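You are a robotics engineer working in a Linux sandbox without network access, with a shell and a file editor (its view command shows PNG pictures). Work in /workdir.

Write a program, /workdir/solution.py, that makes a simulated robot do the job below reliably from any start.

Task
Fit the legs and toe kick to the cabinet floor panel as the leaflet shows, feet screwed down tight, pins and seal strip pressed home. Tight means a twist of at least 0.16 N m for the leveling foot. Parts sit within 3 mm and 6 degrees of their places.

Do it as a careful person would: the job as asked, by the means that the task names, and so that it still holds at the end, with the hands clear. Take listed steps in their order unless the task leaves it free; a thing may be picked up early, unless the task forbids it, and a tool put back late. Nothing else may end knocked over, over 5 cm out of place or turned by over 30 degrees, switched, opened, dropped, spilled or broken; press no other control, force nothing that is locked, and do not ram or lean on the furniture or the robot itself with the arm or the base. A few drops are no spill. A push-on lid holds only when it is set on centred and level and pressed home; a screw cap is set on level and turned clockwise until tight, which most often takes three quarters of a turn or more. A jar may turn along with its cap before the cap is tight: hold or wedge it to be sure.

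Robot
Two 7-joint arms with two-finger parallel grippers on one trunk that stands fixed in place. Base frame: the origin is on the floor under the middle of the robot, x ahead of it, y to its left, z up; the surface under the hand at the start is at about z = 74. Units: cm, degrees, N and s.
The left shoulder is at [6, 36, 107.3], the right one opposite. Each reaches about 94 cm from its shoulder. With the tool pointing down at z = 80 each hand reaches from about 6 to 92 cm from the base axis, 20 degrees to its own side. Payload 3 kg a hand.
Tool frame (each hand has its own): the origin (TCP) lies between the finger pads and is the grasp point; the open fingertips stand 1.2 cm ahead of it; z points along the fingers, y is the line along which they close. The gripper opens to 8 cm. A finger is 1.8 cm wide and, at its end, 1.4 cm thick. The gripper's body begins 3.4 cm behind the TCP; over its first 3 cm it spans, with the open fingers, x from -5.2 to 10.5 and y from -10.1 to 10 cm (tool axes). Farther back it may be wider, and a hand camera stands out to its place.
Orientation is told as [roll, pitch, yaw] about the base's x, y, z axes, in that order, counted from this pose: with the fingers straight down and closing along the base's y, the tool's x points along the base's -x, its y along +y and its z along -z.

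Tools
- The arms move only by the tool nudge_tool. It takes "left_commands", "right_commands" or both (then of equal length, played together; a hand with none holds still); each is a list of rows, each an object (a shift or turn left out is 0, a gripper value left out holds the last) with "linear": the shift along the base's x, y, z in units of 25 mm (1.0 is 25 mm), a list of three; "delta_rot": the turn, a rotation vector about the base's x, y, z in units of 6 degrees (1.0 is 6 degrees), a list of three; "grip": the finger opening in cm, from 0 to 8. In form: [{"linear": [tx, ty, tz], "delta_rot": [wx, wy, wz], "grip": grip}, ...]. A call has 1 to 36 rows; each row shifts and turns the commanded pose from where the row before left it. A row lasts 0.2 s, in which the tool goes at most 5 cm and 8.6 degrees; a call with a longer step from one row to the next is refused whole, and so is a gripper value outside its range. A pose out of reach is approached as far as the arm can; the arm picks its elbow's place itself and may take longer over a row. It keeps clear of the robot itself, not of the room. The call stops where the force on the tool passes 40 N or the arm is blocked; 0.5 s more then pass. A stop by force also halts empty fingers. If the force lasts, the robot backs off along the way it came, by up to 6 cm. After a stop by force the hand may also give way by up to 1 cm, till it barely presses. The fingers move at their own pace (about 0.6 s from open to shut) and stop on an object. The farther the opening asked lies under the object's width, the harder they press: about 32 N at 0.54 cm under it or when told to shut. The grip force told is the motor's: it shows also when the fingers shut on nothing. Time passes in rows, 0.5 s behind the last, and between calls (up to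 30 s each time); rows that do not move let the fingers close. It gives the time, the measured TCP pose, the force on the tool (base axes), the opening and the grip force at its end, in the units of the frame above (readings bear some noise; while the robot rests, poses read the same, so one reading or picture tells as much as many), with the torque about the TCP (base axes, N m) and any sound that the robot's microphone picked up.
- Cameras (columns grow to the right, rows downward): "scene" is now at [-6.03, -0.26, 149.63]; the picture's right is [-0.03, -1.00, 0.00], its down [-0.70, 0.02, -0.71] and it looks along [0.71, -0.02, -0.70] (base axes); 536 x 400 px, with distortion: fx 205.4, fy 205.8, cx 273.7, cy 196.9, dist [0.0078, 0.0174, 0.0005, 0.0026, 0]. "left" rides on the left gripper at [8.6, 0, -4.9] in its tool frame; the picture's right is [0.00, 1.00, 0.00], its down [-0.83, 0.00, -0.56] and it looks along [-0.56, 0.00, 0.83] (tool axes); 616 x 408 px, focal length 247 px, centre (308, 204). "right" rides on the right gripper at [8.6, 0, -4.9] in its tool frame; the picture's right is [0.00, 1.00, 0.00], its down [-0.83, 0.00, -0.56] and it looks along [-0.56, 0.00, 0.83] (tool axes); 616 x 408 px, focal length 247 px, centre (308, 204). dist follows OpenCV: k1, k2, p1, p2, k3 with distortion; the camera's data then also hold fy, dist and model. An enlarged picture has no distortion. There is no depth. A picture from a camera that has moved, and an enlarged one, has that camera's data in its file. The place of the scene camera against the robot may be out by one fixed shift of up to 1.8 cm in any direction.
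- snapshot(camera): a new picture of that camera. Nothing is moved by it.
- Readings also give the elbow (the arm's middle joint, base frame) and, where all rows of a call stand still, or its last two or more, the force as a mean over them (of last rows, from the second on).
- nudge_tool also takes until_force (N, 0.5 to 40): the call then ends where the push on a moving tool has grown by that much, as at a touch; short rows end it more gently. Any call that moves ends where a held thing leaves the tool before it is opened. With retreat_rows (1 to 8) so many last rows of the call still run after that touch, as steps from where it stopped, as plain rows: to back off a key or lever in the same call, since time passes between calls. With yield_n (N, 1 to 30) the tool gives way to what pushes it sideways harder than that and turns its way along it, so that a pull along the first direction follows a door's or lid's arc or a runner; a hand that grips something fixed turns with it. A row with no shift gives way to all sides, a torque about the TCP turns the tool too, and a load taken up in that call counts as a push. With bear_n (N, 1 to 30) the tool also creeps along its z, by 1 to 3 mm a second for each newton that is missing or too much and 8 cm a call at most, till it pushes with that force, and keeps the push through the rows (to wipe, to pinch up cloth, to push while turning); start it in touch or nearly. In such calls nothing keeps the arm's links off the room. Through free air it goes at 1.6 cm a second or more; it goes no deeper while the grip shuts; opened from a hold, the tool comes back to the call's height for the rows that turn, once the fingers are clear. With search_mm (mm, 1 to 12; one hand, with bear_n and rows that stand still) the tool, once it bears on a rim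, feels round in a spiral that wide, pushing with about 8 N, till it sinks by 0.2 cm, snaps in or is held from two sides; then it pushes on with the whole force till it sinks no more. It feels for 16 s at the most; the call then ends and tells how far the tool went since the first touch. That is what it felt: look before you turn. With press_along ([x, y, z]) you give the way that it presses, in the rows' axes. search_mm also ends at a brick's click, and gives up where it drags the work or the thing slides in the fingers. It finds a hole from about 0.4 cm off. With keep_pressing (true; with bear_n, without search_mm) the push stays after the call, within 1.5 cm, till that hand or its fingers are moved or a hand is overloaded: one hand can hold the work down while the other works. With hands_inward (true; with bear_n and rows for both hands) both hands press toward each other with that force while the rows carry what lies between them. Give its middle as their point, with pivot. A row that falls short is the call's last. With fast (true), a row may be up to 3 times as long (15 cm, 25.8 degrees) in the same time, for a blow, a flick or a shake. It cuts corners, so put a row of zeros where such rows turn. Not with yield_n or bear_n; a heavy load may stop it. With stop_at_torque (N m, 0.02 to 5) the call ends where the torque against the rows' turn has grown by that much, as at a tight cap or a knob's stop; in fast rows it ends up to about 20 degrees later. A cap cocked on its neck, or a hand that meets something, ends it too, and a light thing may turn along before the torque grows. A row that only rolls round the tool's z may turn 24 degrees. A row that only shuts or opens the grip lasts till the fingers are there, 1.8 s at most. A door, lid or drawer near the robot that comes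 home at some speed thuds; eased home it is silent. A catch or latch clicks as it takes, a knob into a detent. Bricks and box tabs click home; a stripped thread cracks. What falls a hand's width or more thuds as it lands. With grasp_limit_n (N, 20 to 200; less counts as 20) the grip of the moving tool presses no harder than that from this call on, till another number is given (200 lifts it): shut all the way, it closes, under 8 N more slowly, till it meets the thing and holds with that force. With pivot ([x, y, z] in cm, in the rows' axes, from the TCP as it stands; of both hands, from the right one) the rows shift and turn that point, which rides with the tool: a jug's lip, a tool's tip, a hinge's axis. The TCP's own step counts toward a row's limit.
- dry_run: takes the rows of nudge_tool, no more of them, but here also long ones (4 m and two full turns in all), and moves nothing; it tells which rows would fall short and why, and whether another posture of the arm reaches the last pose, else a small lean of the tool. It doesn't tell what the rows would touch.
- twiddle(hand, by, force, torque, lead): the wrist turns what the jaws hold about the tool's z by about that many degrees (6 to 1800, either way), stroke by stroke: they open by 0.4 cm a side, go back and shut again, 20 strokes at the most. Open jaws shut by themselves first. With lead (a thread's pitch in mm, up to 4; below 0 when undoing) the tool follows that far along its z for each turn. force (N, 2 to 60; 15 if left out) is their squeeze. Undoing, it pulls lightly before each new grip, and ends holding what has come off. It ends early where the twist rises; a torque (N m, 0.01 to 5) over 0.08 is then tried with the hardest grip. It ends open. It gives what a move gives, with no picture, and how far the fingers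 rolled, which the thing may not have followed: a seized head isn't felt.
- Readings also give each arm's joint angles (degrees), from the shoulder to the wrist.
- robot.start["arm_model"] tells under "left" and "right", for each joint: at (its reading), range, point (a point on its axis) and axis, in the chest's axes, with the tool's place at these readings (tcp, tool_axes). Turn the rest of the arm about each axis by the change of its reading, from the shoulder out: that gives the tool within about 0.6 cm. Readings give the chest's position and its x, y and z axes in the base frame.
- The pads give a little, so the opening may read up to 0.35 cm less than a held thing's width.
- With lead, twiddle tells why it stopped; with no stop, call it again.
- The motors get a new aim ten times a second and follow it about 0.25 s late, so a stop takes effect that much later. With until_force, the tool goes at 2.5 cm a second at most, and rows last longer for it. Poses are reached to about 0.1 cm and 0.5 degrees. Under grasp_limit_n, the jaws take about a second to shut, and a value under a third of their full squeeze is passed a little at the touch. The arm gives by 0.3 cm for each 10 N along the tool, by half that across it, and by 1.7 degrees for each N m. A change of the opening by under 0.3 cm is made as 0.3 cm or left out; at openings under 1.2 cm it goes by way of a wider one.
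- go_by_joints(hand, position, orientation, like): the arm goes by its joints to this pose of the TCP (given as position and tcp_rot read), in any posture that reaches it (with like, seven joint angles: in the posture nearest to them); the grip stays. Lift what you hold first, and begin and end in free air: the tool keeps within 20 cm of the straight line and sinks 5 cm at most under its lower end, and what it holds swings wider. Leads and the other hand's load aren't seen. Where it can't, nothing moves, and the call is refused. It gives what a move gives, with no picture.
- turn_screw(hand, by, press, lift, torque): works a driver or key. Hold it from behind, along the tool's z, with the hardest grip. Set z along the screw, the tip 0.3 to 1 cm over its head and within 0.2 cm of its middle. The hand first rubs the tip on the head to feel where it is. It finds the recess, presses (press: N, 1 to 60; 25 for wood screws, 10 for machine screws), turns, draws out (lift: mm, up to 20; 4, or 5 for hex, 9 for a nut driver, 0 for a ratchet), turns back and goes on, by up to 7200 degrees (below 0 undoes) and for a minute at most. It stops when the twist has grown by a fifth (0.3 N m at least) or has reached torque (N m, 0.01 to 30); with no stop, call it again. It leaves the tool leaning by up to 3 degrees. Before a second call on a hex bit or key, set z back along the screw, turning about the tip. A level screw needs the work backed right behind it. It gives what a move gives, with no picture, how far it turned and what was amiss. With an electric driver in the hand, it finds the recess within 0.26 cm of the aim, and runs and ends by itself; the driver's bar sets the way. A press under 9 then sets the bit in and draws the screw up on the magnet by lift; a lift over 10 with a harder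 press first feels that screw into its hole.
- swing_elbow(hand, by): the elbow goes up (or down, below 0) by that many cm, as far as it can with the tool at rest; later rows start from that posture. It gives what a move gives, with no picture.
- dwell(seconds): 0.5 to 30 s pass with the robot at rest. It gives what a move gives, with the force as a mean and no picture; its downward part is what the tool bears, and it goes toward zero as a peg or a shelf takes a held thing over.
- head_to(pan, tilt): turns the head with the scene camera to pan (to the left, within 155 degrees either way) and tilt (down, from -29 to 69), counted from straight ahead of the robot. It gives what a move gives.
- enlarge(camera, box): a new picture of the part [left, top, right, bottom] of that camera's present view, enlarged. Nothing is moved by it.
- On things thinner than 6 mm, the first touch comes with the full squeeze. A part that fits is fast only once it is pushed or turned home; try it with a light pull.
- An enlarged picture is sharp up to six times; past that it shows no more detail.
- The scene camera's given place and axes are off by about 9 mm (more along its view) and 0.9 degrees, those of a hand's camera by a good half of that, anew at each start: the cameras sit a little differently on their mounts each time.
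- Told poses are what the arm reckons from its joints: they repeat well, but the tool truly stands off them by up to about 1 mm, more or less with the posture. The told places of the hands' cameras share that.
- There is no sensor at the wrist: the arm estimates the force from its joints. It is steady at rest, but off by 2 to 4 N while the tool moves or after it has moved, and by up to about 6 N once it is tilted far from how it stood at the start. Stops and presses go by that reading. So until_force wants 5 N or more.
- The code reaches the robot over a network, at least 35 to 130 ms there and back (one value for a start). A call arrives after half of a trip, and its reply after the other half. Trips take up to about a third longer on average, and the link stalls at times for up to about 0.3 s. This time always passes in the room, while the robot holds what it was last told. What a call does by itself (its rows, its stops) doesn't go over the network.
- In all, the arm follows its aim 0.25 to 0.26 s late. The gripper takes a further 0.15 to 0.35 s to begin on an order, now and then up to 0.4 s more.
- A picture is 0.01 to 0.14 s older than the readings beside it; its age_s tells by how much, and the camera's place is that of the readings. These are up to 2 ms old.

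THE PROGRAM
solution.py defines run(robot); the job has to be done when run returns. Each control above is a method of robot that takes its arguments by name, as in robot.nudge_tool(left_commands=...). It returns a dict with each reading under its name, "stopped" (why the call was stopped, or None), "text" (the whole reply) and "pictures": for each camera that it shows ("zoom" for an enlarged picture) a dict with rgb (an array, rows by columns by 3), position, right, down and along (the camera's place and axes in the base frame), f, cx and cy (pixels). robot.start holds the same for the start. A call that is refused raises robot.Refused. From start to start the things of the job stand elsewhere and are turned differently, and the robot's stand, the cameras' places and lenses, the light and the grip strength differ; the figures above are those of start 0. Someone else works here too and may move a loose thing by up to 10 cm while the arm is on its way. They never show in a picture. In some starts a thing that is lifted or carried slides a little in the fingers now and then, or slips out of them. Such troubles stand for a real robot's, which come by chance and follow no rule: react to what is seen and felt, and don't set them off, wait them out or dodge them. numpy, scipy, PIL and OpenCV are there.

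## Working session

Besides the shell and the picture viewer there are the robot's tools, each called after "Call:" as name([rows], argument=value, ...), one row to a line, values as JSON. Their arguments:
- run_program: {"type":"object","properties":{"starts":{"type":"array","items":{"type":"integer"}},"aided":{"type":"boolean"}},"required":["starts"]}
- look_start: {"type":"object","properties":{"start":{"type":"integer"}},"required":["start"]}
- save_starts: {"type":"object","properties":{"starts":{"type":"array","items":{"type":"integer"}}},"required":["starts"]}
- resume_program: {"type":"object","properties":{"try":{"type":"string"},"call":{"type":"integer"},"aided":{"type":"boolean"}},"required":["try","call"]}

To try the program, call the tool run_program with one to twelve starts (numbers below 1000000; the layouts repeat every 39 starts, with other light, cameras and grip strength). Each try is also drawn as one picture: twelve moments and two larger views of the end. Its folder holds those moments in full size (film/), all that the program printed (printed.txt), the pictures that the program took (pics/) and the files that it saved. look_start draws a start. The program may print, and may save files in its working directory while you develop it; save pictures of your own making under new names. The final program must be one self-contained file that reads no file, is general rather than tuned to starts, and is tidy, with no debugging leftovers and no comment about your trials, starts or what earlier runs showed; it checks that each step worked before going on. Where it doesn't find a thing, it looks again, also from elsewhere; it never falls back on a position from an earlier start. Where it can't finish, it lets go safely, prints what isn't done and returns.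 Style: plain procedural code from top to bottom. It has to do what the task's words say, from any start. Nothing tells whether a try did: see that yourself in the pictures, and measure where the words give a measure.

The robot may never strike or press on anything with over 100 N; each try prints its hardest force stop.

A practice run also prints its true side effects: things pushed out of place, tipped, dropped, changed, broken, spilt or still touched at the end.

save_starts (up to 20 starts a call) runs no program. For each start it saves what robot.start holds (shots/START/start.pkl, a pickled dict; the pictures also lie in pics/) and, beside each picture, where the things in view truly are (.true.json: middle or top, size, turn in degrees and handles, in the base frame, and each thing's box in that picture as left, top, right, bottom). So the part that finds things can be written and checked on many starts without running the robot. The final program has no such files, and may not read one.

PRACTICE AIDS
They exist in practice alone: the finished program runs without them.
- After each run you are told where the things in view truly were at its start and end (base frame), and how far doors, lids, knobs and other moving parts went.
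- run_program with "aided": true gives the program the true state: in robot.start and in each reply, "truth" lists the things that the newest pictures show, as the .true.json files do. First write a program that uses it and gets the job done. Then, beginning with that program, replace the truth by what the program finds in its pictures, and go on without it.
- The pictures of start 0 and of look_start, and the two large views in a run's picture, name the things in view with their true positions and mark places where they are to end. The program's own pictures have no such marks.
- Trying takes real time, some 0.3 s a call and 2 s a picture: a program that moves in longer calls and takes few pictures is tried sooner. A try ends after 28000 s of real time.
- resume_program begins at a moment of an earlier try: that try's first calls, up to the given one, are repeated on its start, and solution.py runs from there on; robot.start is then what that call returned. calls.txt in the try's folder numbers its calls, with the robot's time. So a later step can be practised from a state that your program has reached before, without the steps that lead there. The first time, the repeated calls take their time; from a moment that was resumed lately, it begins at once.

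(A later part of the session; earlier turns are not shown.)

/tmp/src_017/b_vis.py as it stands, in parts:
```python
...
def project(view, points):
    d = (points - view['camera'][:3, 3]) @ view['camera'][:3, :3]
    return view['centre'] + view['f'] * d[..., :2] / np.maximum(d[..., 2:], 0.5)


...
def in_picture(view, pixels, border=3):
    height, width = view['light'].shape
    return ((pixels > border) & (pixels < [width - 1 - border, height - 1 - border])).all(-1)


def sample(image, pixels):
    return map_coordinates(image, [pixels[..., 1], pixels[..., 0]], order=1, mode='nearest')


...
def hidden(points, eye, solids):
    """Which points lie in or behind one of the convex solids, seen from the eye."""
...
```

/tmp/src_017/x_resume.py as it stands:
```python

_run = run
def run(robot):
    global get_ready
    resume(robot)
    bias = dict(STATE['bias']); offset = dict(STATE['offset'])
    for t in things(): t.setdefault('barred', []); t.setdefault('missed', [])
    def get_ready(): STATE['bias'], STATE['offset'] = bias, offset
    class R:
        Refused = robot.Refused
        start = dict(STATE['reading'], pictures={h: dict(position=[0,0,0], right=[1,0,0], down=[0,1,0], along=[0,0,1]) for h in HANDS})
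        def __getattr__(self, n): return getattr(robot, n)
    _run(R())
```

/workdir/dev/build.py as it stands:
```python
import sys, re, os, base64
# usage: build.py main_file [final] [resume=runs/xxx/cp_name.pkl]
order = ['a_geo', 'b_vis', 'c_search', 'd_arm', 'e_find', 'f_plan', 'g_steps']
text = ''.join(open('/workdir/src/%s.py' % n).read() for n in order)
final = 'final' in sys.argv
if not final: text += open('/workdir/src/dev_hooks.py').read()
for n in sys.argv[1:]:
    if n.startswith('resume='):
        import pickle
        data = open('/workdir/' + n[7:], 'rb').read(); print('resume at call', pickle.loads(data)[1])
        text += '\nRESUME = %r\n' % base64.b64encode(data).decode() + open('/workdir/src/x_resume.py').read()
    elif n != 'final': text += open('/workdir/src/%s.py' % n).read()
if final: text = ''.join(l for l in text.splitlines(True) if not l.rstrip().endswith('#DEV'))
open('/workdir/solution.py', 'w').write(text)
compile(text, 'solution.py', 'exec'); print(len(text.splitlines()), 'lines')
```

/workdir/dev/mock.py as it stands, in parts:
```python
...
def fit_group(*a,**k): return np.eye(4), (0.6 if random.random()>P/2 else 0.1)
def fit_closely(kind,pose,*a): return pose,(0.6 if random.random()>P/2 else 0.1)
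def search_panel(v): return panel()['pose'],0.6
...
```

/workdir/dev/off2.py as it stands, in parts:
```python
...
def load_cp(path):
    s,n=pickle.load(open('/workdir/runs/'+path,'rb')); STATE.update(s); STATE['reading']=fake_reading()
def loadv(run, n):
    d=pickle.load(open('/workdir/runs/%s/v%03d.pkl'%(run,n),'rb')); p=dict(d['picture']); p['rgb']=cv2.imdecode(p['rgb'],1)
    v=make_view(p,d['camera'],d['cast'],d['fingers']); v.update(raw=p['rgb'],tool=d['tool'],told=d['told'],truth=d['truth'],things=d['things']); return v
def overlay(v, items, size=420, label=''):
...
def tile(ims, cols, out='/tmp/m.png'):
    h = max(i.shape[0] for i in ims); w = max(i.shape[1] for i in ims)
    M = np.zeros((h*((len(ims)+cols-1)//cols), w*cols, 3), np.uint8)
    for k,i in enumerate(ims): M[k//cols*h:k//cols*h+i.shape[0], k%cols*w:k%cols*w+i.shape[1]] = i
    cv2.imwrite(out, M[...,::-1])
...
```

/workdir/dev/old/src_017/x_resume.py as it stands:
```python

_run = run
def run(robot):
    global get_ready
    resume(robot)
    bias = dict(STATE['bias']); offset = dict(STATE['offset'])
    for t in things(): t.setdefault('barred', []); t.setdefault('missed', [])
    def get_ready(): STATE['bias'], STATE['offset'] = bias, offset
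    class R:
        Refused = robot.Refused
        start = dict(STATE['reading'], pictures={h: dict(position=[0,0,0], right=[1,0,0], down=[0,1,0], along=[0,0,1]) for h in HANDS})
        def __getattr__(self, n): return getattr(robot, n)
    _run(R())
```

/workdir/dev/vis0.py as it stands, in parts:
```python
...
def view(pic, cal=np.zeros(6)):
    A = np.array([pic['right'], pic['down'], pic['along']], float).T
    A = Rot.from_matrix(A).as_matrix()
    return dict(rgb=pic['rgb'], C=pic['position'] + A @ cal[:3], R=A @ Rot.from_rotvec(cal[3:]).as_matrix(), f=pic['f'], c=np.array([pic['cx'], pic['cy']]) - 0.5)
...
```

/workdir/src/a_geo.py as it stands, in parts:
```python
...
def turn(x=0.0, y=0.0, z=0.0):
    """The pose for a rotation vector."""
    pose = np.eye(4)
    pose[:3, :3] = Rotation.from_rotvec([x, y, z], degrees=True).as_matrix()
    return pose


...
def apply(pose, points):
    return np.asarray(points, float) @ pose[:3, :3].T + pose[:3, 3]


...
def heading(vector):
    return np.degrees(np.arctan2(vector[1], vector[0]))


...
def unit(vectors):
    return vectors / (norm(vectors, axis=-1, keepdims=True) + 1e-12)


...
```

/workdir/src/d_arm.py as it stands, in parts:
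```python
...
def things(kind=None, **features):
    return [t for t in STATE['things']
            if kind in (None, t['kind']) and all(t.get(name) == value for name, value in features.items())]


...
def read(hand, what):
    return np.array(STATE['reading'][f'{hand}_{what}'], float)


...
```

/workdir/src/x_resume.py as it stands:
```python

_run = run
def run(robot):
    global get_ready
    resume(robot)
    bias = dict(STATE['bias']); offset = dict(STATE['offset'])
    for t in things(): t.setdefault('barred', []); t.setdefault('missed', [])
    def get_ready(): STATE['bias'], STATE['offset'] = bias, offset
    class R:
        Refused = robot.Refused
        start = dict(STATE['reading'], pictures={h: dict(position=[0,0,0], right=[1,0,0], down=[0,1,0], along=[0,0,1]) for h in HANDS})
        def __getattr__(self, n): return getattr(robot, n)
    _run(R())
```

View /tmp/m.png

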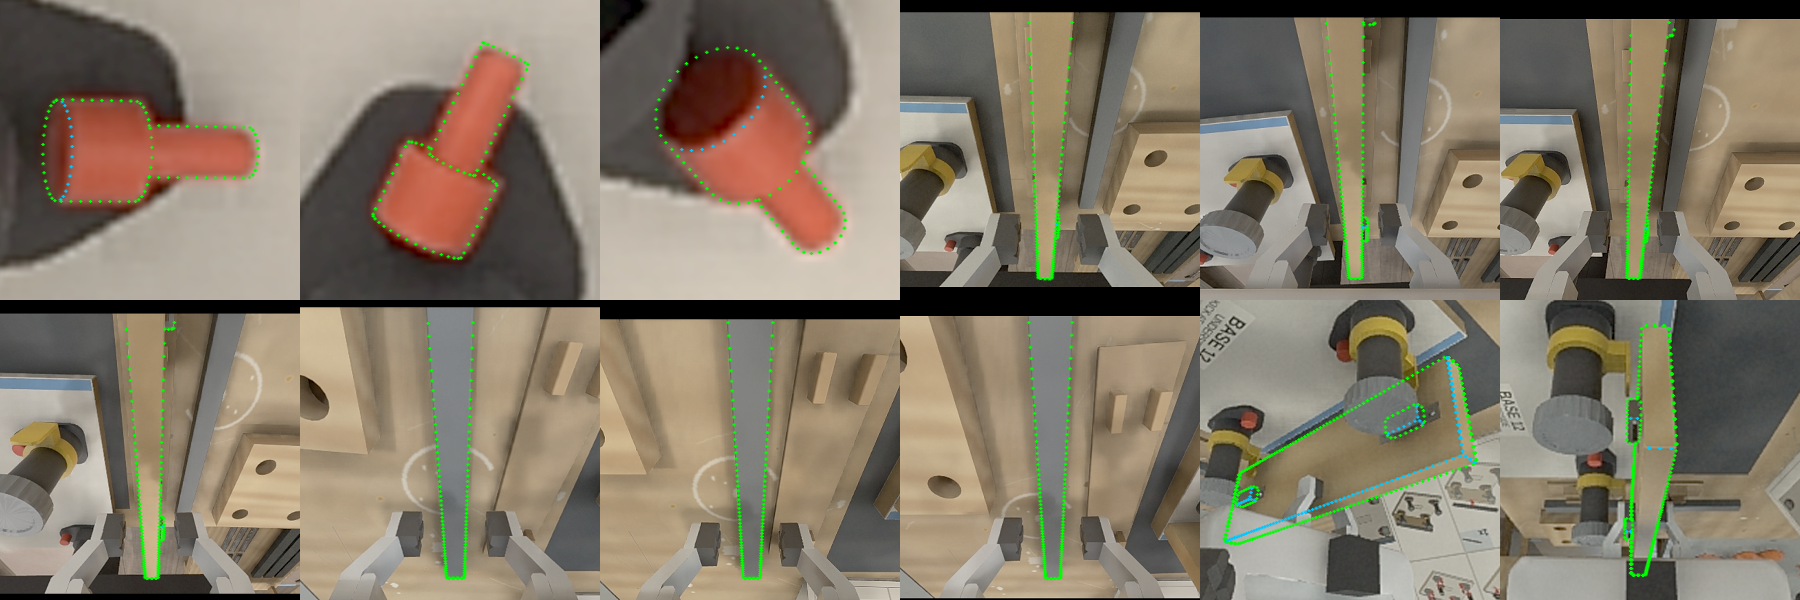

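```bash
cd /workdir; sed -i 's/^def fit_closely(kind,pose,\*a)/def fit_closely(kind,pose,*a,**k)/' dev/mock.py; (for s in 1 2; do timeout 280 python3 dev/mock.py $s 0.0 2>&1 | tail -4; done) & (for s in 3 4; do timeout 280 python3 dev/mock.py $s 0.12 2>&1 | sort | uniq -c | tail -24; done); wait
```

```text
Done.
calls 287 s 5
Done.
calls 287 s 5
      1 Done.
      1 calls 394 s 18
      1 the clip did not come to lie between the fingers
      1 the clip is not where it was
      1 the foot slipped out of the fingers
      1 the leg did not come to lie between the fingers
      1 the pin slipped out of the fingers
      1 Done.
      1 calls 320 s 5
      1 the foot is not fast
```

```bash
cd /workdir; python3 dev/build.py h_main
```

```text
1811 lines
```

Call:
run_program(starts=[1,2,4,5,6,10,14,16,17,18], aided=true)

```text
start 1: the program ran to its end; ended at 949 s after 467 calls; force stops 2, the hardest at 51 N; side effects: none; picture: runs/018_start1/film.png
truly, at the start (base frame, cm): cabinet floor panel middle [76.4, 0.2, 74.9], turned -90.0 degrees; leg socket middle [59.5, 34.4, 77.1], turned -90.0 degrees; cabinet leg middle [92.2, 40.6, 77.6], turned -110.0 degrees; leg socket middle [59.4, 22.9, 77.1], turned -90.0 degrees; cabinet leg middle [81.8, 35.8, 77.6], turned -69.0 degrees; leg socket middle [67.5, 34.4, 77.1], turned -90.0 degrees; cabinet leg middle [89.9, 29.8, 77.6], turned -77.0 degrees; leg socket middle [67.4, 22.9, 77.1], turned -90.0 degrees; cabinet leg middle [82.1, 21.4, 77.6], turned -53.0 degrees; toe kick clip middle [87.5, -34.9, 75.7], turned -71.0 degrees; toe kick clip middle [84.9, -44.0, 75.7], turned -83.0 degrees; toe kick board middle [70.3, -22.4, 78.7], turned 3.0 degrees; locking pin middle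 [74.5, 36.5, 76.3], turned -90.0 degrees; leveling foot middle [57.9, -35.3, 76.3], turned -86.0 degrees; locking pin middle [74.5, 31.0, 76.3], turned -90.0 degrees; leveling foot middle [58.5, -43.5, 76.3], turned -86.0 degrees
truly, at the end (base frame, cm): cabinet floor panel middle [61.7, 0.4, 74.9], turned -87.0 degrees; leg socket middle [52.6, -10.2, 76.3], turned 102.0 degrees; cabinet leg middle [92.2, 40.6, 77.6], turned -110.0 degrees; leg socket middle [51.7, 9.9, 76.3], turned -87.0 degrees; cabinet leg middle [81.8, 35.8, 77.6], turned -69.0 degrees; leg socket middle [69.7, -9.3, 76.3], turned 93.0 degrees; cabinet leg middle [89.9, 29.8, 77.6], turned -77.0 degrees; leg socket middle [68.9, 10.8, 76.3], turned -79.0 degrees; cabinet leg middle [82.1, 21.4, 77.6], turned -53.0 degrees; toe kick clip middle [87.5, -34.9, 75.7], turned -71.0 degrees; toe kick clip middle [84.9, -44.0, 75.7], turned -83.0 degrees; toe kick board middle [70.3, -22.4, 78.7], turned 3.0 degrees; leveling foot middle [57.9, -35.3, 76.3], turned -86.0 degrees; leveling foot middle [58.5, -43.5, 76.3], turned -86.0 degrees; locking pin middle [52.4, -7.8, 77.8], turned 33.0 degrees; leveling foot middle [66.4, -34.7, 76.3], turned -86.0 degrees
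the socket did not go into its place
the socket slipped out of the fingers
the pin did not go into its place
the pin does not sit in its place
the pin does not sit in its place
the pin does not sit in its place
the pin does not sit in its place
the pin is not fast
the pin is not fast
the pin is not fast
the pin is not fast
the pin is not fast
Not done: near right pin, far left pin, far right pin, far right leg, far left leg, near right leg, near left leg, far left clip, far right clip, far left foot, far right foot, near left foot, near right foot, board, seal.

start 2: the program ran to its end; ended at 1189 s after 404 calls; force stops 0; side effects: none; picture: runs/018_start2/film.png
truly, at the start (base frame, cm): cabinet floor panel middle [70.1, 1.2, 74.9], turned -85.0 degrees; leg socket middle [61.2, 38.0, 77.1], turned -93.0 degrees; cabinet leg middle [88.1, 43.0, 77.6], turned -91.0 degrees; leg socket middle [60.6, 26.5, 77.1], turned -93.0 degrees; cabinet leg middle [91.1, 34.2, 77.6], turned -69.0 degrees; leg socket middle [69.2, 37.6, 77.1], turned -93.0 degrees; cabinet leg middle [93.8, 25.0, 77.6], turned -90.0 degrees; leg socket middle [68.6, 26.1, 77.1], turned -93.0 degrees; cabinet leg middle [84.4, 21.6, 77.6], turned -69.0 degrees; toe kick clip middle [76.8, -34.3, 75.7], turned -58.0 degrees; toe kick clip middle [86.3, -37.3, 75.7], turned -118.0 degrees; toe kick board middle [71.9, -20.7, 78.7], turned -4.0 degrees; locking pin middle [76.3, 39.4, 76.3], turned -93.0 degrees; leveling foot middle [59.1, -33.7, 76.3], turned -99.0 degrees; locking pin middle [76.0, 33.9, 76.3], turned -93.0 degrees; leveling foot middle [57.7, -41.8, 76.3], turned -99.0 degrees
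truly, at the end (base frame, cm): cabinet floor panel middle [62.6, 0.1, 74.9], turned -90.0 degrees; leg socket middle [53.0, -9.9, 76.3], turned 88.0 degrees; cabinet leg middle [70.2, 11.2, 79.9], turned -93.0 degrees; leg socket middle [53.2, 10.2, 76.3], turned -92.0 degrees; cabinet leg middle [53.3, 11.4, 79.9], turned -93.0 degrees; leg socket middle [70.0, -10.0, 76.3], turned 88.0 degrees; cabinet leg middle [53.0, -11.1, 79.9], turned -93.0 degrees; leg socket middle [70.2, 10.0, 76.3], turned -91.0 degrees; cabinet leg middle [70.0, -11.2, 79.9], turned -93.0 degrees; toe kick clip middle [70.9, 11.2, 79.7], turned -90.0 degrees; toe kick clip middle [70.7, -11.2, 79.7], turned -90.0 degrees; toe kick board middle [74.0, -0.1, 79.9], turned -90.0 degrees; locking pin middle [70.1, -7.6, 76.0], turned -138.0 degrees; leveling foot middle [70.2, 11.2, 83.2], turned -124.0 degrees; locking pin middle [70.2, 7.6, 76.0], turned -125.0 degrees; leveling foot middle [70.0, -11.2, 83.2], turned 108.0 degrees
Done.

start 4: the program ran to its end; ended at 1229 s after 413 calls; force stops 0; side effects: none; picture: runs/018_start4/film.png
truly, at the start (base frame, cm): cabinet floor panel middle [72.8, 0.5, 74.9], turned -89.0 degrees; leg socket middle [59.7, 37.5, 77.1], turned -96.0 degrees; cabinet leg middle [89.2, 29.4, 77.6], turned -98.0 degrees; leg socket middle [58.5, 26.0, 77.1], turned -96.0 degrees; cabinet leg middle [82.1, 33.1, 77.6], turned -65.0 degrees; leg socket middle [67.7, 36.6, 77.1], turned -96.0 degrees; cabinet leg middle [93.5, 23.4, 77.6], turned -50.0 degrees; leg socket middle [66.4, 25.1, 77.1], turned -96.0 degrees; cabinet leg middle [82.7, 26.1, 77.6], turned -88.0 degrees; toe kick clip middle [79.5, -34.3,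 75.7], turned -115.0 degrees; toe kick clip middle [77.7, -43.2, 75.7], turned -87.0 degrees; toe kick board middle [68.8, -22.7, 78.7], turned 1.0 degrees; locking pin middle [74.9, 37.9, 76.3], turned -96.0 degrees; leveling foot middle [58.5, -35.7, 76.3], turned -85.0 degrees; locking pin middle [74.3, 32.5, 76.3], turned -96.0 degrees; leveling foot middle [59.2, -43.9, 76.3], turned -85.0 degrees
truly, at the end (base frame, cm): cabinet floor panel middle [62.2, 0.0, 74.9], turned -90.0 degrees; leg socket middle [52.8, -10.1, 76.3], turned 89.0 degrees; cabinet leg middle [52.7, -11.3, 79.9], turned 179.0 degrees; leg socket middle [52.7, 10.0, 76.3], turned -91.0 degrees; cabinet leg middle [69.6, 11.2, 79.9], turned -91.0 degrees; leg socket middle [69.7, -10.1, 76.3], turned 89.0 degrees; cabinet leg middle [52.7, 11.1, 79.9], turned -3.0 degrees; leg socket middle [69.7, 10.0, 76.3], turned -90.0 degrees; cabinet leg middle [69.7, -11.2, 79.9], turned -91.0 degrees; toe kick clip middle [70.3, 11.2, 79.7], turned -90.0 degrees; toe kick clip middle [70.3, -11.2, 79.7], turned -90.0 degrees; toe kick board middle [73.5, 0.0, 79.9], turned -90.0 degrees; locking pin middle [69.8, -7.6, 76.0], turned -130.0 degrees; leveling foot middle [69.6, 11.2, 83.2], turned -153.0 degrees; locking pin middle [69.7, 7.6, 76.0], turned -161.0 degrees; leveling foot middle [69.7, -11.2, 83.2], turned 129.0 degrees
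Done.

start 5: the program ran to its end; ended at 1272 s after 426 calls; force stops 0; side effects: none; picture: runs/018_start5/film.png
truly, at the start (base frame, cm): cabinet floor panel middle [71.5, -0.8, 74.9], turned -91.0 degrees; leg socket middle [58.5, 39.8, 77.1], turned -89.0 degrees; cabinet leg middle [92.2, 40.9, 77.6], turned -85.0 degrees; leg socket middle [58.7, 28.3, 77.1], turned -89.0 degrees; cabinet leg middle [88.3, 34.7, 77.6], turned -56.0 degrees; leg socket middle [66.5, 39.9, 77.1], turned -89.0 degrees; cabinet leg middle [93.5, 24.3, 77.6], turned -54.0 degrees; leg socket middle [66.7, 28.4, 77.1], turned -89.0 degrees; cabinet leg middle [82.9, 25.0, 77.6], turned -85.0 degrees; toe kick clip middle [77.2, -35.5, 75.7], turned -70.0 degrees; toe kick clip middle [85.9, -44.6, 75.7], turned -91.0 degrees; toe kick board middle [73.9, -22.0, 78.7], turned -5.0 degrees; locking pin middle [73.4, 42.2, 76.3], turned -89.0 degrees; leveling foot middle [59.0, -35.1, 76.3], turned -85.0 degrees; locking pin middle [73.5, 36.7, 76.3], turned -89.0 degrees; leveling foot middle [59.8, -43.2, 76.3], turned -85.0 degrees
truly, at the end (base frame, cm): cabinet floor panel middle [61.3, -0.5, 74.9], turned -91.0 degrees; leg socket middle [51.6, -10.4, 76.3], turned 88.0 degrees; cabinet leg middle [52.0, 10.9, 79.9], turned -94.0 degrees; leg socket middle [51.9, 9.7, 76.3], turned -92.0 degrees; cabinet leg middle [69.0, 10.6, 79.9], turned -92.0 degrees; leg socket middle [68.6, -10.6, 76.3], turned 88.0 degrees; cabinet leg middle [51.6, -11.5, 79.9], turned -92.0 degrees; leg socket middle [68.9, 9.5, 76.3], turned -92.0 degrees; cabinet leg middle [68.6, -11.8, 79.9], turned -93.0 degrees; toe kick clip middle [69.6, 10.6,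 79.7], turned -91.0 degrees; toe kick clip middle [69.2, -11.8, 79.7], turned -93.0 degrees; toe kick board middle [73.5, -0.7, 79.9], turned 89.0 degrees; locking pin middle [68.7, -8.2, 76.1], turned -137.0 degrees; leveling foot middle [69.0, 10.6, 83.2], turned -115.0 degrees; locking pin middle [68.9, 7.0, 76.0], turned -123.0 degrees; leveling foot middle [68.6, -11.8, 83.2], turned -116.0 degrees
the foot slipped out of the fingers
Done.

start 6: the program ran to its end; ended at 1245 s after 425 calls; force stops 0; side effects: none; picture: runs/018_start6/film.png
truly, at the start (base frame, cm): cabinet floor panel middle [72.7, 1.3, 74.9], turned -86.0 degrees; leg socket middle [61.1, 36.3, 77.1], turned -85.0 degrees; cabinet leg middle [93.1, 32.9, 77.6], turned -60.0 degrees; leg socket middle [62.1, 24.8, 77.1], turned -85.0 degrees; cabinet leg middle [91.8, 25.6, 77.6], turned -110.0 degrees; leg socket middle [69.1, 36.9, 77.1], turned -85.0 degrees; cabinet leg middle [83.3, 31.7, 77.6], turned -92.0 degrees; leg socket middle [70.1, 25.5, 77.1], turned -85.0 degrees; cabinet leg middle [84.1, 22.2, 77.6], turned -77.0 degrees; toe kick clip middle [90.0, -34.6, 75.7], turned -84.0 degrees; toe kick clip middle [77.2, -41.3, 75.7], turned -81.0 degrees; toe kick board middle [74.4, -22.1, 78.7], turned -3.0 degrees; locking pin middle [75.9, 39.7, 76.3], turned -85.0 degrees; leveling foot middle [58.0, -35.1, 76.3], turned -96.0 degrees; locking pin middle [76.4, 34.2, 76.3], turned -85.0 degrees; leveling foot middle [57.1, -43.3, 76.3], turned -96.0 degrees
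truly, at the end (base frame, cm): cabinet floor panel middle [62.6, -0.4, 74.9], turned -88.0 degrees; leg socket middle [53.3, -10.7, 76.3], turned 90.0 degrees; cabinet leg middle [52.8, 10.5, 79.9], turned -91.0 degrees; leg socket middle [52.8, 9.4, 76.3], turned -90.0 degrees; cabinet leg middle [53.3, -11.9, 79.9], turned 179.0 degrees; leg socket middle [70.3, -10.3, 76.3], turned 90.0 degrees; cabinet leg middle [69.8, 11.0, 79.9], turned -91.0 degrees; leg socket middle [69.8, 9.8, 76.3], turned -90.0 degrees; cabinet leg middle [70.3, -11.4, 79.9], turned -91.0 degrees; toe kick clip middle [71.0, -11.4, 79.7], turned -89.0 degrees; toe kick clip middle [70.4, 11.0, 79.7], turned -88.0 degrees; toe kick board middle [74.7, -0.1, 79.9], turned 91.0 degrees; locking pin middle [70.3, -7.8, 76.0], turned -128.0 degrees; leveling foot middle [69.8, 11.0, 83.2], turned -177.0 degrees; locking pin middle [69.8, 7.4, 76.0], turned -131.0 degrees; leveling foot middle [70.3, -11.4, 83.2], turned 115.0 degrees
Done.

start 10: the program ran to its end; ended at 1296 s after 433 calls; force stops 0; side effects: none; picture: runs/018_start10/film.png
truly, at the start (base frame, cm): cabinet floor panel middle [73.7, -0.7, 74.9], turned -84.0 degrees; leg socket middle [59.6, 38.6, 77.1], turned -84.0 degrees; cabinet leg middle [83.7, 42.9, 77.6], turned -106.0 degrees; leg socket middle [60.8, 27.2, 77.1], turned -84.0 degrees; cabinet leg middle [94.8, 28.9, 77.6], turned -126.0 degrees; leg socket middle [67.6, 39.4, 77.1], turned -84.0 degrees; cabinet leg middle [83.5, 31.5, 77.6], turned -78.0 degrees; leg socket middle [68.8, 28.0, 77.1], turned -84.0 degrees; cabinet leg middle [84.9, 22.2, 77.6], turned -91.0 degrees; toe kick clip middle [82.9, -34.9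, 75.7], turned -78.0 degrees; toe kick clip middle [90.8, -35.8, 75.7], turned -74.0 degrees; toe kick board middle [72.7, -22.1, 78.7], turned 0.0 degrees; locking pin middle [74.4, 42.3, 76.3], turned -84.0 degrees; leveling foot middle [61.4, -34.4, 76.3], turned -88.0 degrees; locking pin middle [74.9, 36.8, 76.3], turned -84.0 degrees; leveling foot middle [61.8, -42.6, 76.3], turned -88.0 degrees
truly, at the end (base frame, cm): cabinet floor panel middle [62.3, 0.1, 74.9], turned -90.0 degrees; leg socket middle [52.9, -10.0, 76.3], turned 89.0 degrees; cabinet leg middle [52.8, -11.2, 79.9], turned 177.0 degrees; leg socket middle [52.8, 10.1, 76.3], turned -91.0 degrees; cabinet leg middle [52.8, 11.2, 79.9], turned -93.0 degrees; leg socket middle [69.9, -9.9, 76.3], turned 89.0 degrees; cabinet leg middle [69.8, 11.3, 79.9], turned -93.0 degrees; leg socket middle [69.8, 10.2, 76.3], turned -91.0 degrees; cabinet leg middle [69.8, -11.1, 79.9], turned -93.0 degrees; toe kick clip middle [70.4, 11.3, 79.7], turned -90.0 degrees; toe kick clip middle [70.5, -11.1, 79.7], turned -90.0 degrees; toe kick board middle [74.4, 0.1, 79.9], turned 90.0 degrees; locking pin middle [69.9, -7.5, 76.0], turned -133.0 degrees; leveling foot middle [69.8, 11.3, 83.2], turned -98.0 degrees; locking pin middle [69.8, 7.7, 76.0], turned -162.0 degrees; leveling foot middle [69.8, -11.1, 83.2], turned 126.0 degrees
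the seal did not come to lie between the fingers
Done.

start 14: the program ran to its end; ended at 1196 s after 405 calls; force stops 0; side effects: none; picture: runs/018_start14/film.png
truly, at the start (base frame, cm): cabinet floor panel middle [75.6, 0.1, 74.9], turned -86.0 degrees; leg socket middle [60.0, 39.9, 77.1], turned -97.0 degrees; cabinet leg middle [90.9, 39.9, 77.6], turned -81.0 degrees; leg socket middle [58.6, 28.5, 77.1], turned -97.0 degrees; cabinet leg middle [81.3, 37.3, 77.6], turned -100.0 degrees; leg socket middle [68.0, 39.0, 77.1], turned -97.0 degrees; cabinet leg middle [81.7, 29.1, 77.6], turned -76.0 degrees; leg socket middle [66.5, 27.5, 77.1], turned -97.0 degrees; cabinet leg middle [85.3, 22.2, 77.6], turned -101.0 degrees; toe kick clip middle [78.2, -36.2, 75.7], turned -91.0 degrees; toe kick clip middle [90.9, -39.4, 75.7], turned -120.0 degrees; toe kick board middle [72.0, -22.6, 78.7], turned 1.0 degrees; locking pin middle [75.2, 40.2, 76.3], turned -97.0 degrees; leveling foot middle [61.2, -33.9, 76.3], turned -89.0 degrees; locking pin middle [74.5, 34.8, 76.3], turned -97.0 degrees; leveling foot middle [61.3, -42.1, 76.3], turned -89.0 degrees
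truly, at the end (base frame, cm): cabinet floor panel middle [62.4, 0.0, 74.9], turned -90.0 degrees; leg socket middle [52.9, -10.1, 76.3], turned 89.0 degrees; cabinet leg middle [52.9, 11.1, 79.9], turned -92.0 degrees; leg socket middle [52.8, 10.0, 76.3], turned -91.0 degrees; cabinet leg middle [52.9, -11.3, 79.9], turned 177.0 degrees; leg socket middle [69.9, -10.0, 76.3], turned 89.0 degrees; cabinet leg middle [69.9, -11.2, 79.9], turned -92.0 degrees; leg socket middle [69.8, 10.1, 76.3], turned -90.0 degrees; cabinet leg middle [69.8, 11.2, 79.9], turned -91.0 degrees; toe kick clip middle [70.4, 11.2, 79.7], turned -90.0 degrees; toe kick clip middle [70.5, -11.1, 79.7], turned -90.0 degrees; toe kick board middle [74.5, 0.1, 79.9], turned 90.0 degrees; locking pin middle [69.9, -7.6, 76.0], turned -125.0 degrees; leveling foot middle [69.8, 11.2, 83.2], turned 142.0 degrees; locking pin middle [69.8, 7.6, 76.0], turned 173.0 degrees; leveling foot middle [69.9, -11.2, 83.2], turned 112.0 degrees
Done.

start 16: the program ran to its end; ended at 1660 s after 562 calls; force stops 0; side effects: none; picture: runs/018_start16/film.png
truly, at the start (base frame, cm): cabinet floor panel middle [70.2, -2.4, 74.9], turned -89.0 degrees; leg socket middle [58.4, 33.9, 77.1], turned -75.0 degrees; cabinet leg middle [92.7, 28.7, 77.6], turned -58.0 degrees; leg socket middle [61.4, 22.8, 77.1], turned -75.0 degrees; cabinet leg middle [85.7, 32.9, 77.6], turned -83.0 degrees; leg socket middle [66.2, 35.9, 77.1], turned -75.0 degrees; cabinet leg middle [84.6, 26.9, 77.6], turned -98.0 degrees; leg socket middle [69.2, 24.8, 77.1], turned -75.0 degrees; cabinet leg middle [85.5, 19.6, 77.6], turned -103.0 degrees; toe kick clip middle [77.8, -33.4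, 75.7], turned -84.0 degrees; toe kick board middle [72.7, -22.1, 78.7], turned 0.0 degrees; locking pin middle [72.4, 39.8, 76.3], turned -75.0 degrees; leveling foot middle [58.7, -35.1, 76.3], turned -84.0 degrees; locking pin middle [73.8, 34.5, 76.3], turned -75.0 degrees; leveling foot middle [59.5, -43.2, 76.3], turned -84.0 degrees; locking pin middle [75.2, 29.2, 76.3], turned -75.0 degrees
truly, at the end (base frame, cm): cabinet floor panel middle [62.4, -0.1, 74.9], turned -90.0 degrees; leg socket middle [52.9, -10.2, 76.3], turned 89.0 degrees; cabinet leg middle [52.9, 11.0, 79.9], turned -93.0 degrees; leg socket middle [52.9, 9.9, 76.3], turned -91.0 degrees; cabinet leg middle [52.9, -11.3, 79.9], turned -93.0 degrees; leg socket middle [69.9, -10.2, 76.3], turned 89.0 degrees; cabinet leg middle [69.9, 11.1, 79.9], turned 178.0 degrees; leg socket middle [69.9, 9.9, 76.3], turned -91.0 degrees; cabinet leg middle [69.9, -11.3, 79.9], turned -92.0 degrees; toe kick clip middle [70.5, 11.1, 79.7], turned -90.0 degrees; toe kick clip middle [70.5, -11.3, 79.7], turned -91.0 degrees; toe kick board middle [74.7, -0.2, 79.9], turned 90.0 degrees; locking pin middle [69.9, -7.7, 76.0], turned -119.0 degrees; leveling foot middle [69.9, 11.1, 83.2], turned -112.0 degrees; locking pin middle [69.9, 7.5, 76.0], turned -104.0 degrees; leveling foot middle [69.9, -11.3, 83.2], turned -144.0 degrees
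the leg slipped out of the fingers
the seal did not come to lie between the fingers
the seal does not sit in its place
Done.

start 17: the program ran to its end; ended at 1238 s after 421 calls; force stops 0; side effects: none; picture: runs/018_start17/film.png
truly, at the start (base frame, cm): cabinet floor panel middle [72.7, -0.4, 74.9], turned -99.0 degrees; leg socket middle [57.9, 36.6, 77.1], turned -87.0 degrees; cabinet leg middle [95.8, 37.5, 77.6], turned -76.0 degrees; leg socket middle [58.6, 25.1, 77.1], turned -87.0 degrees; cabinet leg middle [85.0, 36.8, 77.6], turned -72.0 degrees; leg socket middle [65.9, 37.1, 77.1], turned -87.0 degrees; cabinet leg middle [89.6, 23.9, 77.6], turned -118.0 degrees; leg socket middle [66.5, 25.6, 77.1], turned -87.0 degrees; cabinet leg middle [81.0, 26.3, 77.6], turned -121.0 degrees; toe kick clip middle [81.9, -34.6, 75.7], turned -99.0 degrees; toe kick clip middle [88.8, -42.6, 75.7], turned -83.0 degrees; toe kick board middle [70.0, -22.6, 78.7], turned 2.0 degrees; locking pin middle [72.8, 39.6, 76.3], turned -87.0 degrees; leveling foot middle [58.1, -34.9, 76.3], turned -89.0 degrees; locking pin middle [73.1, 34.1, 76.3], turned -87.0 degrees; leveling foot middle [58.2, -43.1, 76.3], turned -89.0 degrees
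truly, at the end (base frame, cm): cabinet floor panel middle [62.2, 0.0, 74.9], turned -89.0 degrees; leg socket middle [52.8, -10.1, 76.3], turned 89.0 degrees; cabinet leg middle [52.6, 11.1, 79.9], turned -93.0 degrees; leg socket middle [52.6, 10.0, 76.3], turned -91.0 degrees; cabinet leg middle [69.6, 11.3, 79.9], turned -91.0 degrees; leg socket middle [69.7, -9.9, 76.3], turned 90.0 degrees; cabinet leg middle [52.8, -11.3, 79.9], turned 177.0 degrees; leg socket middle [69.6, 10.2, 76.3], turned -90.0 degrees; cabinet leg middle [69.7, -11.1, 79.9], turned -179.0 degrees; toe kick clip middle [70.2, 11.3, 79.7], turned -89.0 degrees; toe kick clip middle [70.4, -11.1, 79.7], turned -89.0 degrees; toe kick board middle [74.4, 0.2, 79.9], turned 90.0 degrees; locking pin middle [69.8, -7.5, 76.1], turned -134.0 degrees; leveling foot middle [69.6, 11.3, 83.2], turned -100.0 degrees; locking pin middle [69.6, 7.7, 76.0], turned -129.0 degrees; leveling foot middle [69.7, -11.1, 83.2], turned 123.0 degrees
Done.

start 18: the program ran to its end; ended at 1344 s after 447 calls; force stops 0; side effects: none; picture: runs/018_start18/film.png
truly, at the start (base frame, cm): cabinet floor panel middle [72.9, -1.9, 74.9], turned -89.0 degrees; leg socket middle [61.2, 38.6, 77.1], turned -104.0 degrees; cabinet leg middle [85.2, 41.7, 77.6], turned -99.0 degrees; leg socket middle [58.4, 27.5, 77.1], turned -104.0 degrees; cabinet leg middle [84.4, 33.2, 77.6], turned -78.0 degrees; leg socket middle [69.0, 36.6, 77.1], turned -104.0 degrees; cabinet leg middle [85.6, 26.9, 77.6], turned -96.0 degrees; leg socket middle [66.1, 25.5, 77.1], turned -104.0 degrees; cabinet leg middle [84.3, 19.8, 77.6], turned -83.0 degrees; toe kick clip middle [79.9, -35.4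, 75.7], turned -110.0 degrees; toe kick clip middle [82.2, -43.2, 75.7], turned -81.0 degrees; toe kick board middle [73.2, -22.4, 78.7], turned -2.0 degrees; locking pin middle [76.3, 37.0, 76.3], turned -104.0 degrees; leveling foot middle [60.3, -35.6, 76.3], turned -81.0 degrees; locking pin middle [74.9, 31.6, 76.3], turned -104.0 degrees; leveling foot middle [61.6, -43.7, 76.3], turned -81.0 degrees
truly, at the end (base frame, cm): cabinet floor panel middle [61.8, 0.5, 74.9], turned -91.0 degrees; leg socket middle [52.2, -9.4, 76.3], turned 88.0 degrees; cabinet leg middle [52.6, 11.9, 79.9], turned 176.0 degrees; leg socket middle [52.5, 10.7, 76.3], turned -92.0 degrees; cabinet leg middle [52.1, -10.5, 79.9], turned -94.0 degrees; leg socket middle [69.2, -9.6, 76.3], turned 88.0 degrees; cabinet leg middle [69.6, 11.6, 79.9], turned -94.0 degrees; leg socket middle [69.5, 10.5, 76.3], turned -92.0 degrees; cabinet leg middle [69.1, -10.8, 79.9], turned -94.0 degrees; toe kick clip middle [70.2, 11.6, 79.7], turned -91.0 degrees; toe kick clip middle [69.7, -10.8, 79.7], turned -91.0 degrees; toe kick board middle [74.1, 0.3, 79.9], turned 89.0 degrees; locking pin middle [69.2, -7.2, 76.0], turned 179.0 degrees; leveling foot middle [69.6, 11.6, 83.2], turned -113.0 degrees; locking pin middle [69.5, 8.0, 76.0], turned -166.0 degrees; leveling foot middle [69.1, -10.8, 83.2], turned -118.0 degrees
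the socket slipped out of the fingers
the seal slipped out of the fingers
the seal slipped out of the fingers
Done.
```

```bash
cd /workdir; grep -h -E 'discover (board)|choose board|held board|in place board' runs/018_start{2,5,6,10,14}/log.txt | cut -c1-200; cat > /tmp/t3.py <<'EOF'
exec(open('/workdir/dev/off2.py').read())
ims=[]
for run in ('018_start5','018_start6','018_start2'):
    load_cp(run+'/cp_socket0_0.pkl'); b=things('board')[0]
    for n in (9,10,11):
        v=loadv(run,n); ims.append(overlay(v,[('board',b['pose'])],520,run+' %d'%n))
tile(ims,3)
EOF
python3 /tmp/t3.py
```

```text
[23 39] discover board [ 71.75 -20.32  74.57] yaw 86.1 lean 0.1 0.631 60
[344 1050] choose board right cost 0.353 [ 71.8 -20.3  82.  176.1   0.   -0.    0. ] [74.2 -0.1 83.3 89.6  0.  -0.   0. ] open 3.0 at [0.  0.  7.4]
[355 1073] held board by [-0.015 -0.028 -0.042] [ 0.1 -0.  -0.2] score 0.706 1 0.706
[366 1093] in place board None [ 0.06 -0.03  0.01] yaw 0.0 lean 0.3 score 0.751 ('toe kick board', [74.0, -0.1, 79.9], -91.0, 0, [75.8, 84.1])
[378 1124] in place board None [ 0.01 -0.03  0.11] yaw -0.1 lean 0.3 score 0.748 ('toe kick board', [74.0, -0.1, 79.9], -91.0, 0, [75.8, 84.1])
[23 40] discover board [ 74.22 -21.66  74.57] yaw 84.4 lean 0.2 0.63 60
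[366 1130] choose board right cost 0.259 [ 74.2 -21.6  82.   -5.6   0.   -0.    0. ] [73.2 -0.6 83.2 88.6  0.  -0.   0. ] open 3.0 at [0.  0.  7.4]
[377 1153] held board by [ 0.18  -0.079 -0.073] [ 0.4  0.  -0.5] score 0.667 1 0.667
[388 1174] in place board None [ 0.03 -0.   -0.02] yaw 0.0 lean 0.3 score 0.74 ('toe kick board', [73.5, -0.6, 79.9], 89.0, 0, [75.8, 84.1])
[400 1205] in place board None [ 0.03 -0.01  0.04] yaw 0.1 lean 0.2 score 0.764 ('toe kick board', [73.5, -0.6, 79.9], 89.0, 0, [75.8, 84.1])
[23 40] discover board [ 74.57 -21.61  74.57] yaw 87.0 lean 0.3 0.64 60
[351 1069] choose board right cost 0.261 [ 74.6 -21.6  82.   -3.    0.   -0.    0. ] [74.3 -0.  83.2 91.   0.  -0.   0. ] open 3.0 at [0.  0.  7.4]
[362 1092] held board by [ 0.209  0.064 -0.119] [ 0.7  0.1 -0.2] score 0.731 1 0.731
[373 1113] in place board None [ 0.07  0.02 -0.04] yaw 0.2 lean 0.1 score 0.746 ('toe kick board', [74.7, -0.1, 79.9], 91.0, 0, [75.8, 84.1])
[385 1143] in place board None [-0.02 -0.02  0.14] yaw -0.3 lean 0.5 score 0.802 ('toe kick board', [74.7, -0.1, 79.9], 91.0, 0, [75.8, 84.1])
[23 39] discover board [ 72.86 -21.85  74.56] yaw 89.9 lean 0.3 0.654 60
[350 1057] choose board right cost 0.247 [ 72.8 -21.8  82.   -0.1   0.   -0.    0. ] [74.2  0.  83.1 90.1  0.  -0.   0. ] open 3.0 at [0.  0.  7.4]
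[361 1080] held board by [-0.038  0.017 -0.178] [ 0.1  0.2 -0.1] score 0.726 1 0.726
[372 1101] in place board None [-0.01 -0.    0.02] yaw 0.0 lean 0.1 score 0.794 ('toe kick board', [74.4, 0.1, 79.9], 90.0, 0, [75.8, 84.1])
[407 1233] in place board None [-0.11 -0.01  0.15] yaw -0.2 lean 0.2 score 0.779 ('toe kick board', [74.4, 0.1, 79.9], 90.0, 0, [75.8, 84.1])
[23 38] discover board [ 72.04 -22.3   74.6 ] yaw 90.7 lean 0.4 0.719 60
[345 1059] choose board right cost 0.245 [ 72.  -22.3  82.    0.7   0.   -0.    0. ] [74.1 -0.  83.2 90.2  0.  -0.   0. ] open 3.0 at [0.  0.  7.4]
[356 1082] held board by [ 0.16   0.01  -0.129] [0.  0.3 0.3] score 0.765 1 0.765
[367 1103] in place board None [-0.01  0.01 -0.02] yaw 0.0 lean 0.1 score 0.776 ('toe kick board', [74.5, 0.1, 79.9], 90.0, 0, [75.8, 84.1])
[379 1132] in place board None [ 0.02  0.02 -0.01] yaw 0.2 lean 0.1 score 0.755 ('toe kick board', [74.5, 0.1, 79.9], 90.0, 0, [75.8, 84.1])
```

View /tmp/m.png

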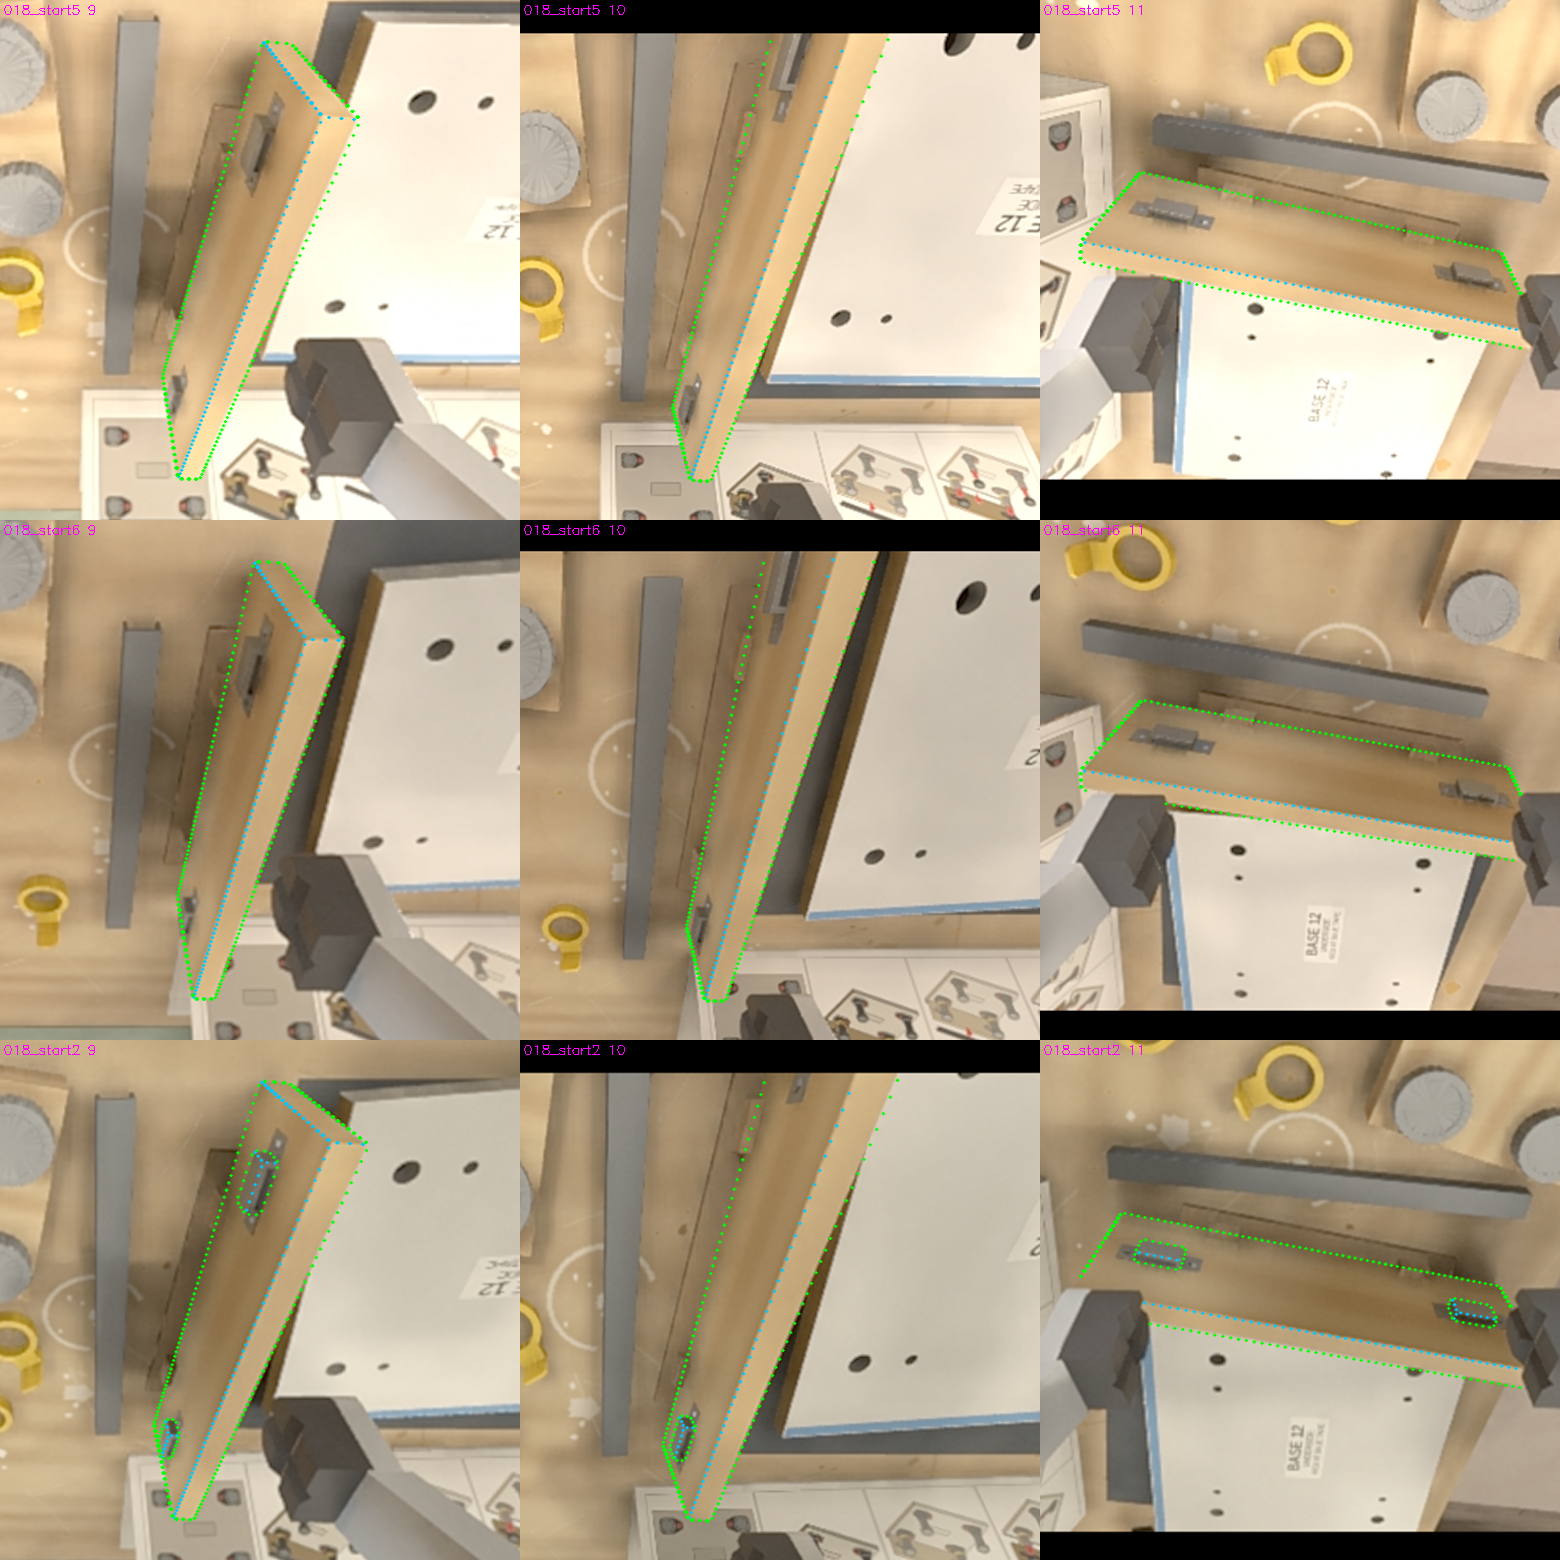

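```bash
cd /workdir; cat > /tmp/t4.py <<'EOF'
exec(open('/workdir/dev/off2.py').read())
def ratios(trial, view):
    spots=np.array([(-1.6, y + k, 4.25) for y in (11.2, -11.2) for k in (-1, -0.5, 0.5, 1)])
    points=apply(trial,spots); face=apply(trial,spots*[0.5,0.55,1])
    eye=view['camera'][:3,3]; px=project(view,points); pf=project(view,face)
    shown=in_picture(view,px)&in_picture(view,pf)&(unit(eye - points) @ trial[:3, 0] < -0.15)&~hidden(points,eye,view['blockers'])
    ch=view['red']+view['yellow']
    return (sample(ch,px)/sample(ch,pf))[shown]
for run in sorted(glob.glob('/workdir/runs/01[78]_start*')):
    run=os.path.basename(run)
    if not os.path.exists('/workdir/runs/%s/cp_socket0_0.pkl'%run): continue
    load_cp(run+'/cp_socket0_0.pkl'); b=things('board')[0]['pose']
    if heading(b[:3,0])<0: b=b@turn(z=180)
    out=[];bare=[]
    for n in (8,9,10,11):
        v=loadv(run,n); r=ratios(b,v); out.append(np.median(r).round(2) if len(r) else None)
        r=ratios(b@turn(z=180),v); bare.append(np.median(r).round(2) if len(r) else None)
    print(run,*out,'| bare',*bare)
EOF
python3 /tmp/t4.py
```

```text
017_start0 None 0.42 0.46 0.32 | bare 1.0 None None None
017_start1 None 0.62 0.54 0.27 | bare 0.99 None None None
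017_start11 None 0.49 0.45 0.43 | bare 1.02 None None None
017_start13 None 0.53 0.53 0.32 | bare 0.99 None None None
017_start14 None 0.45 0.46 0.27 | bare 0.97 None None None
017_start6 None 0.42 0.56 0.26 | bare 0.97 None None None
018_start1 None 0.6 0.55 0.29 | bare 0.99 None None None
018_start10 None 0.52 0.46 0.33 | bare 0.97 None None None
018_start14 None 0.46 0.45 0.3 | bare 0.99 None None None
018_start16 None 0.5 0.56 0.33 | bare 1.01 None None None
018_start17 None 0.47 0.63 0.44 | bare 0.94 None None None
018_start18 None 0.47 0.59 0.39 | bare 1.01 None None None
018_start2 None 0.41 0.21 0.19 | bare 1.08 None None None
018_start4 None 0.34 0.3 0.15 | bare 0.95 None None None
018_start5 None 0.45 0.51 0.3 | bare 0.98 None None None
018_start6 None 0.47 0.5 0.25 | bare 0.99 None None None
```

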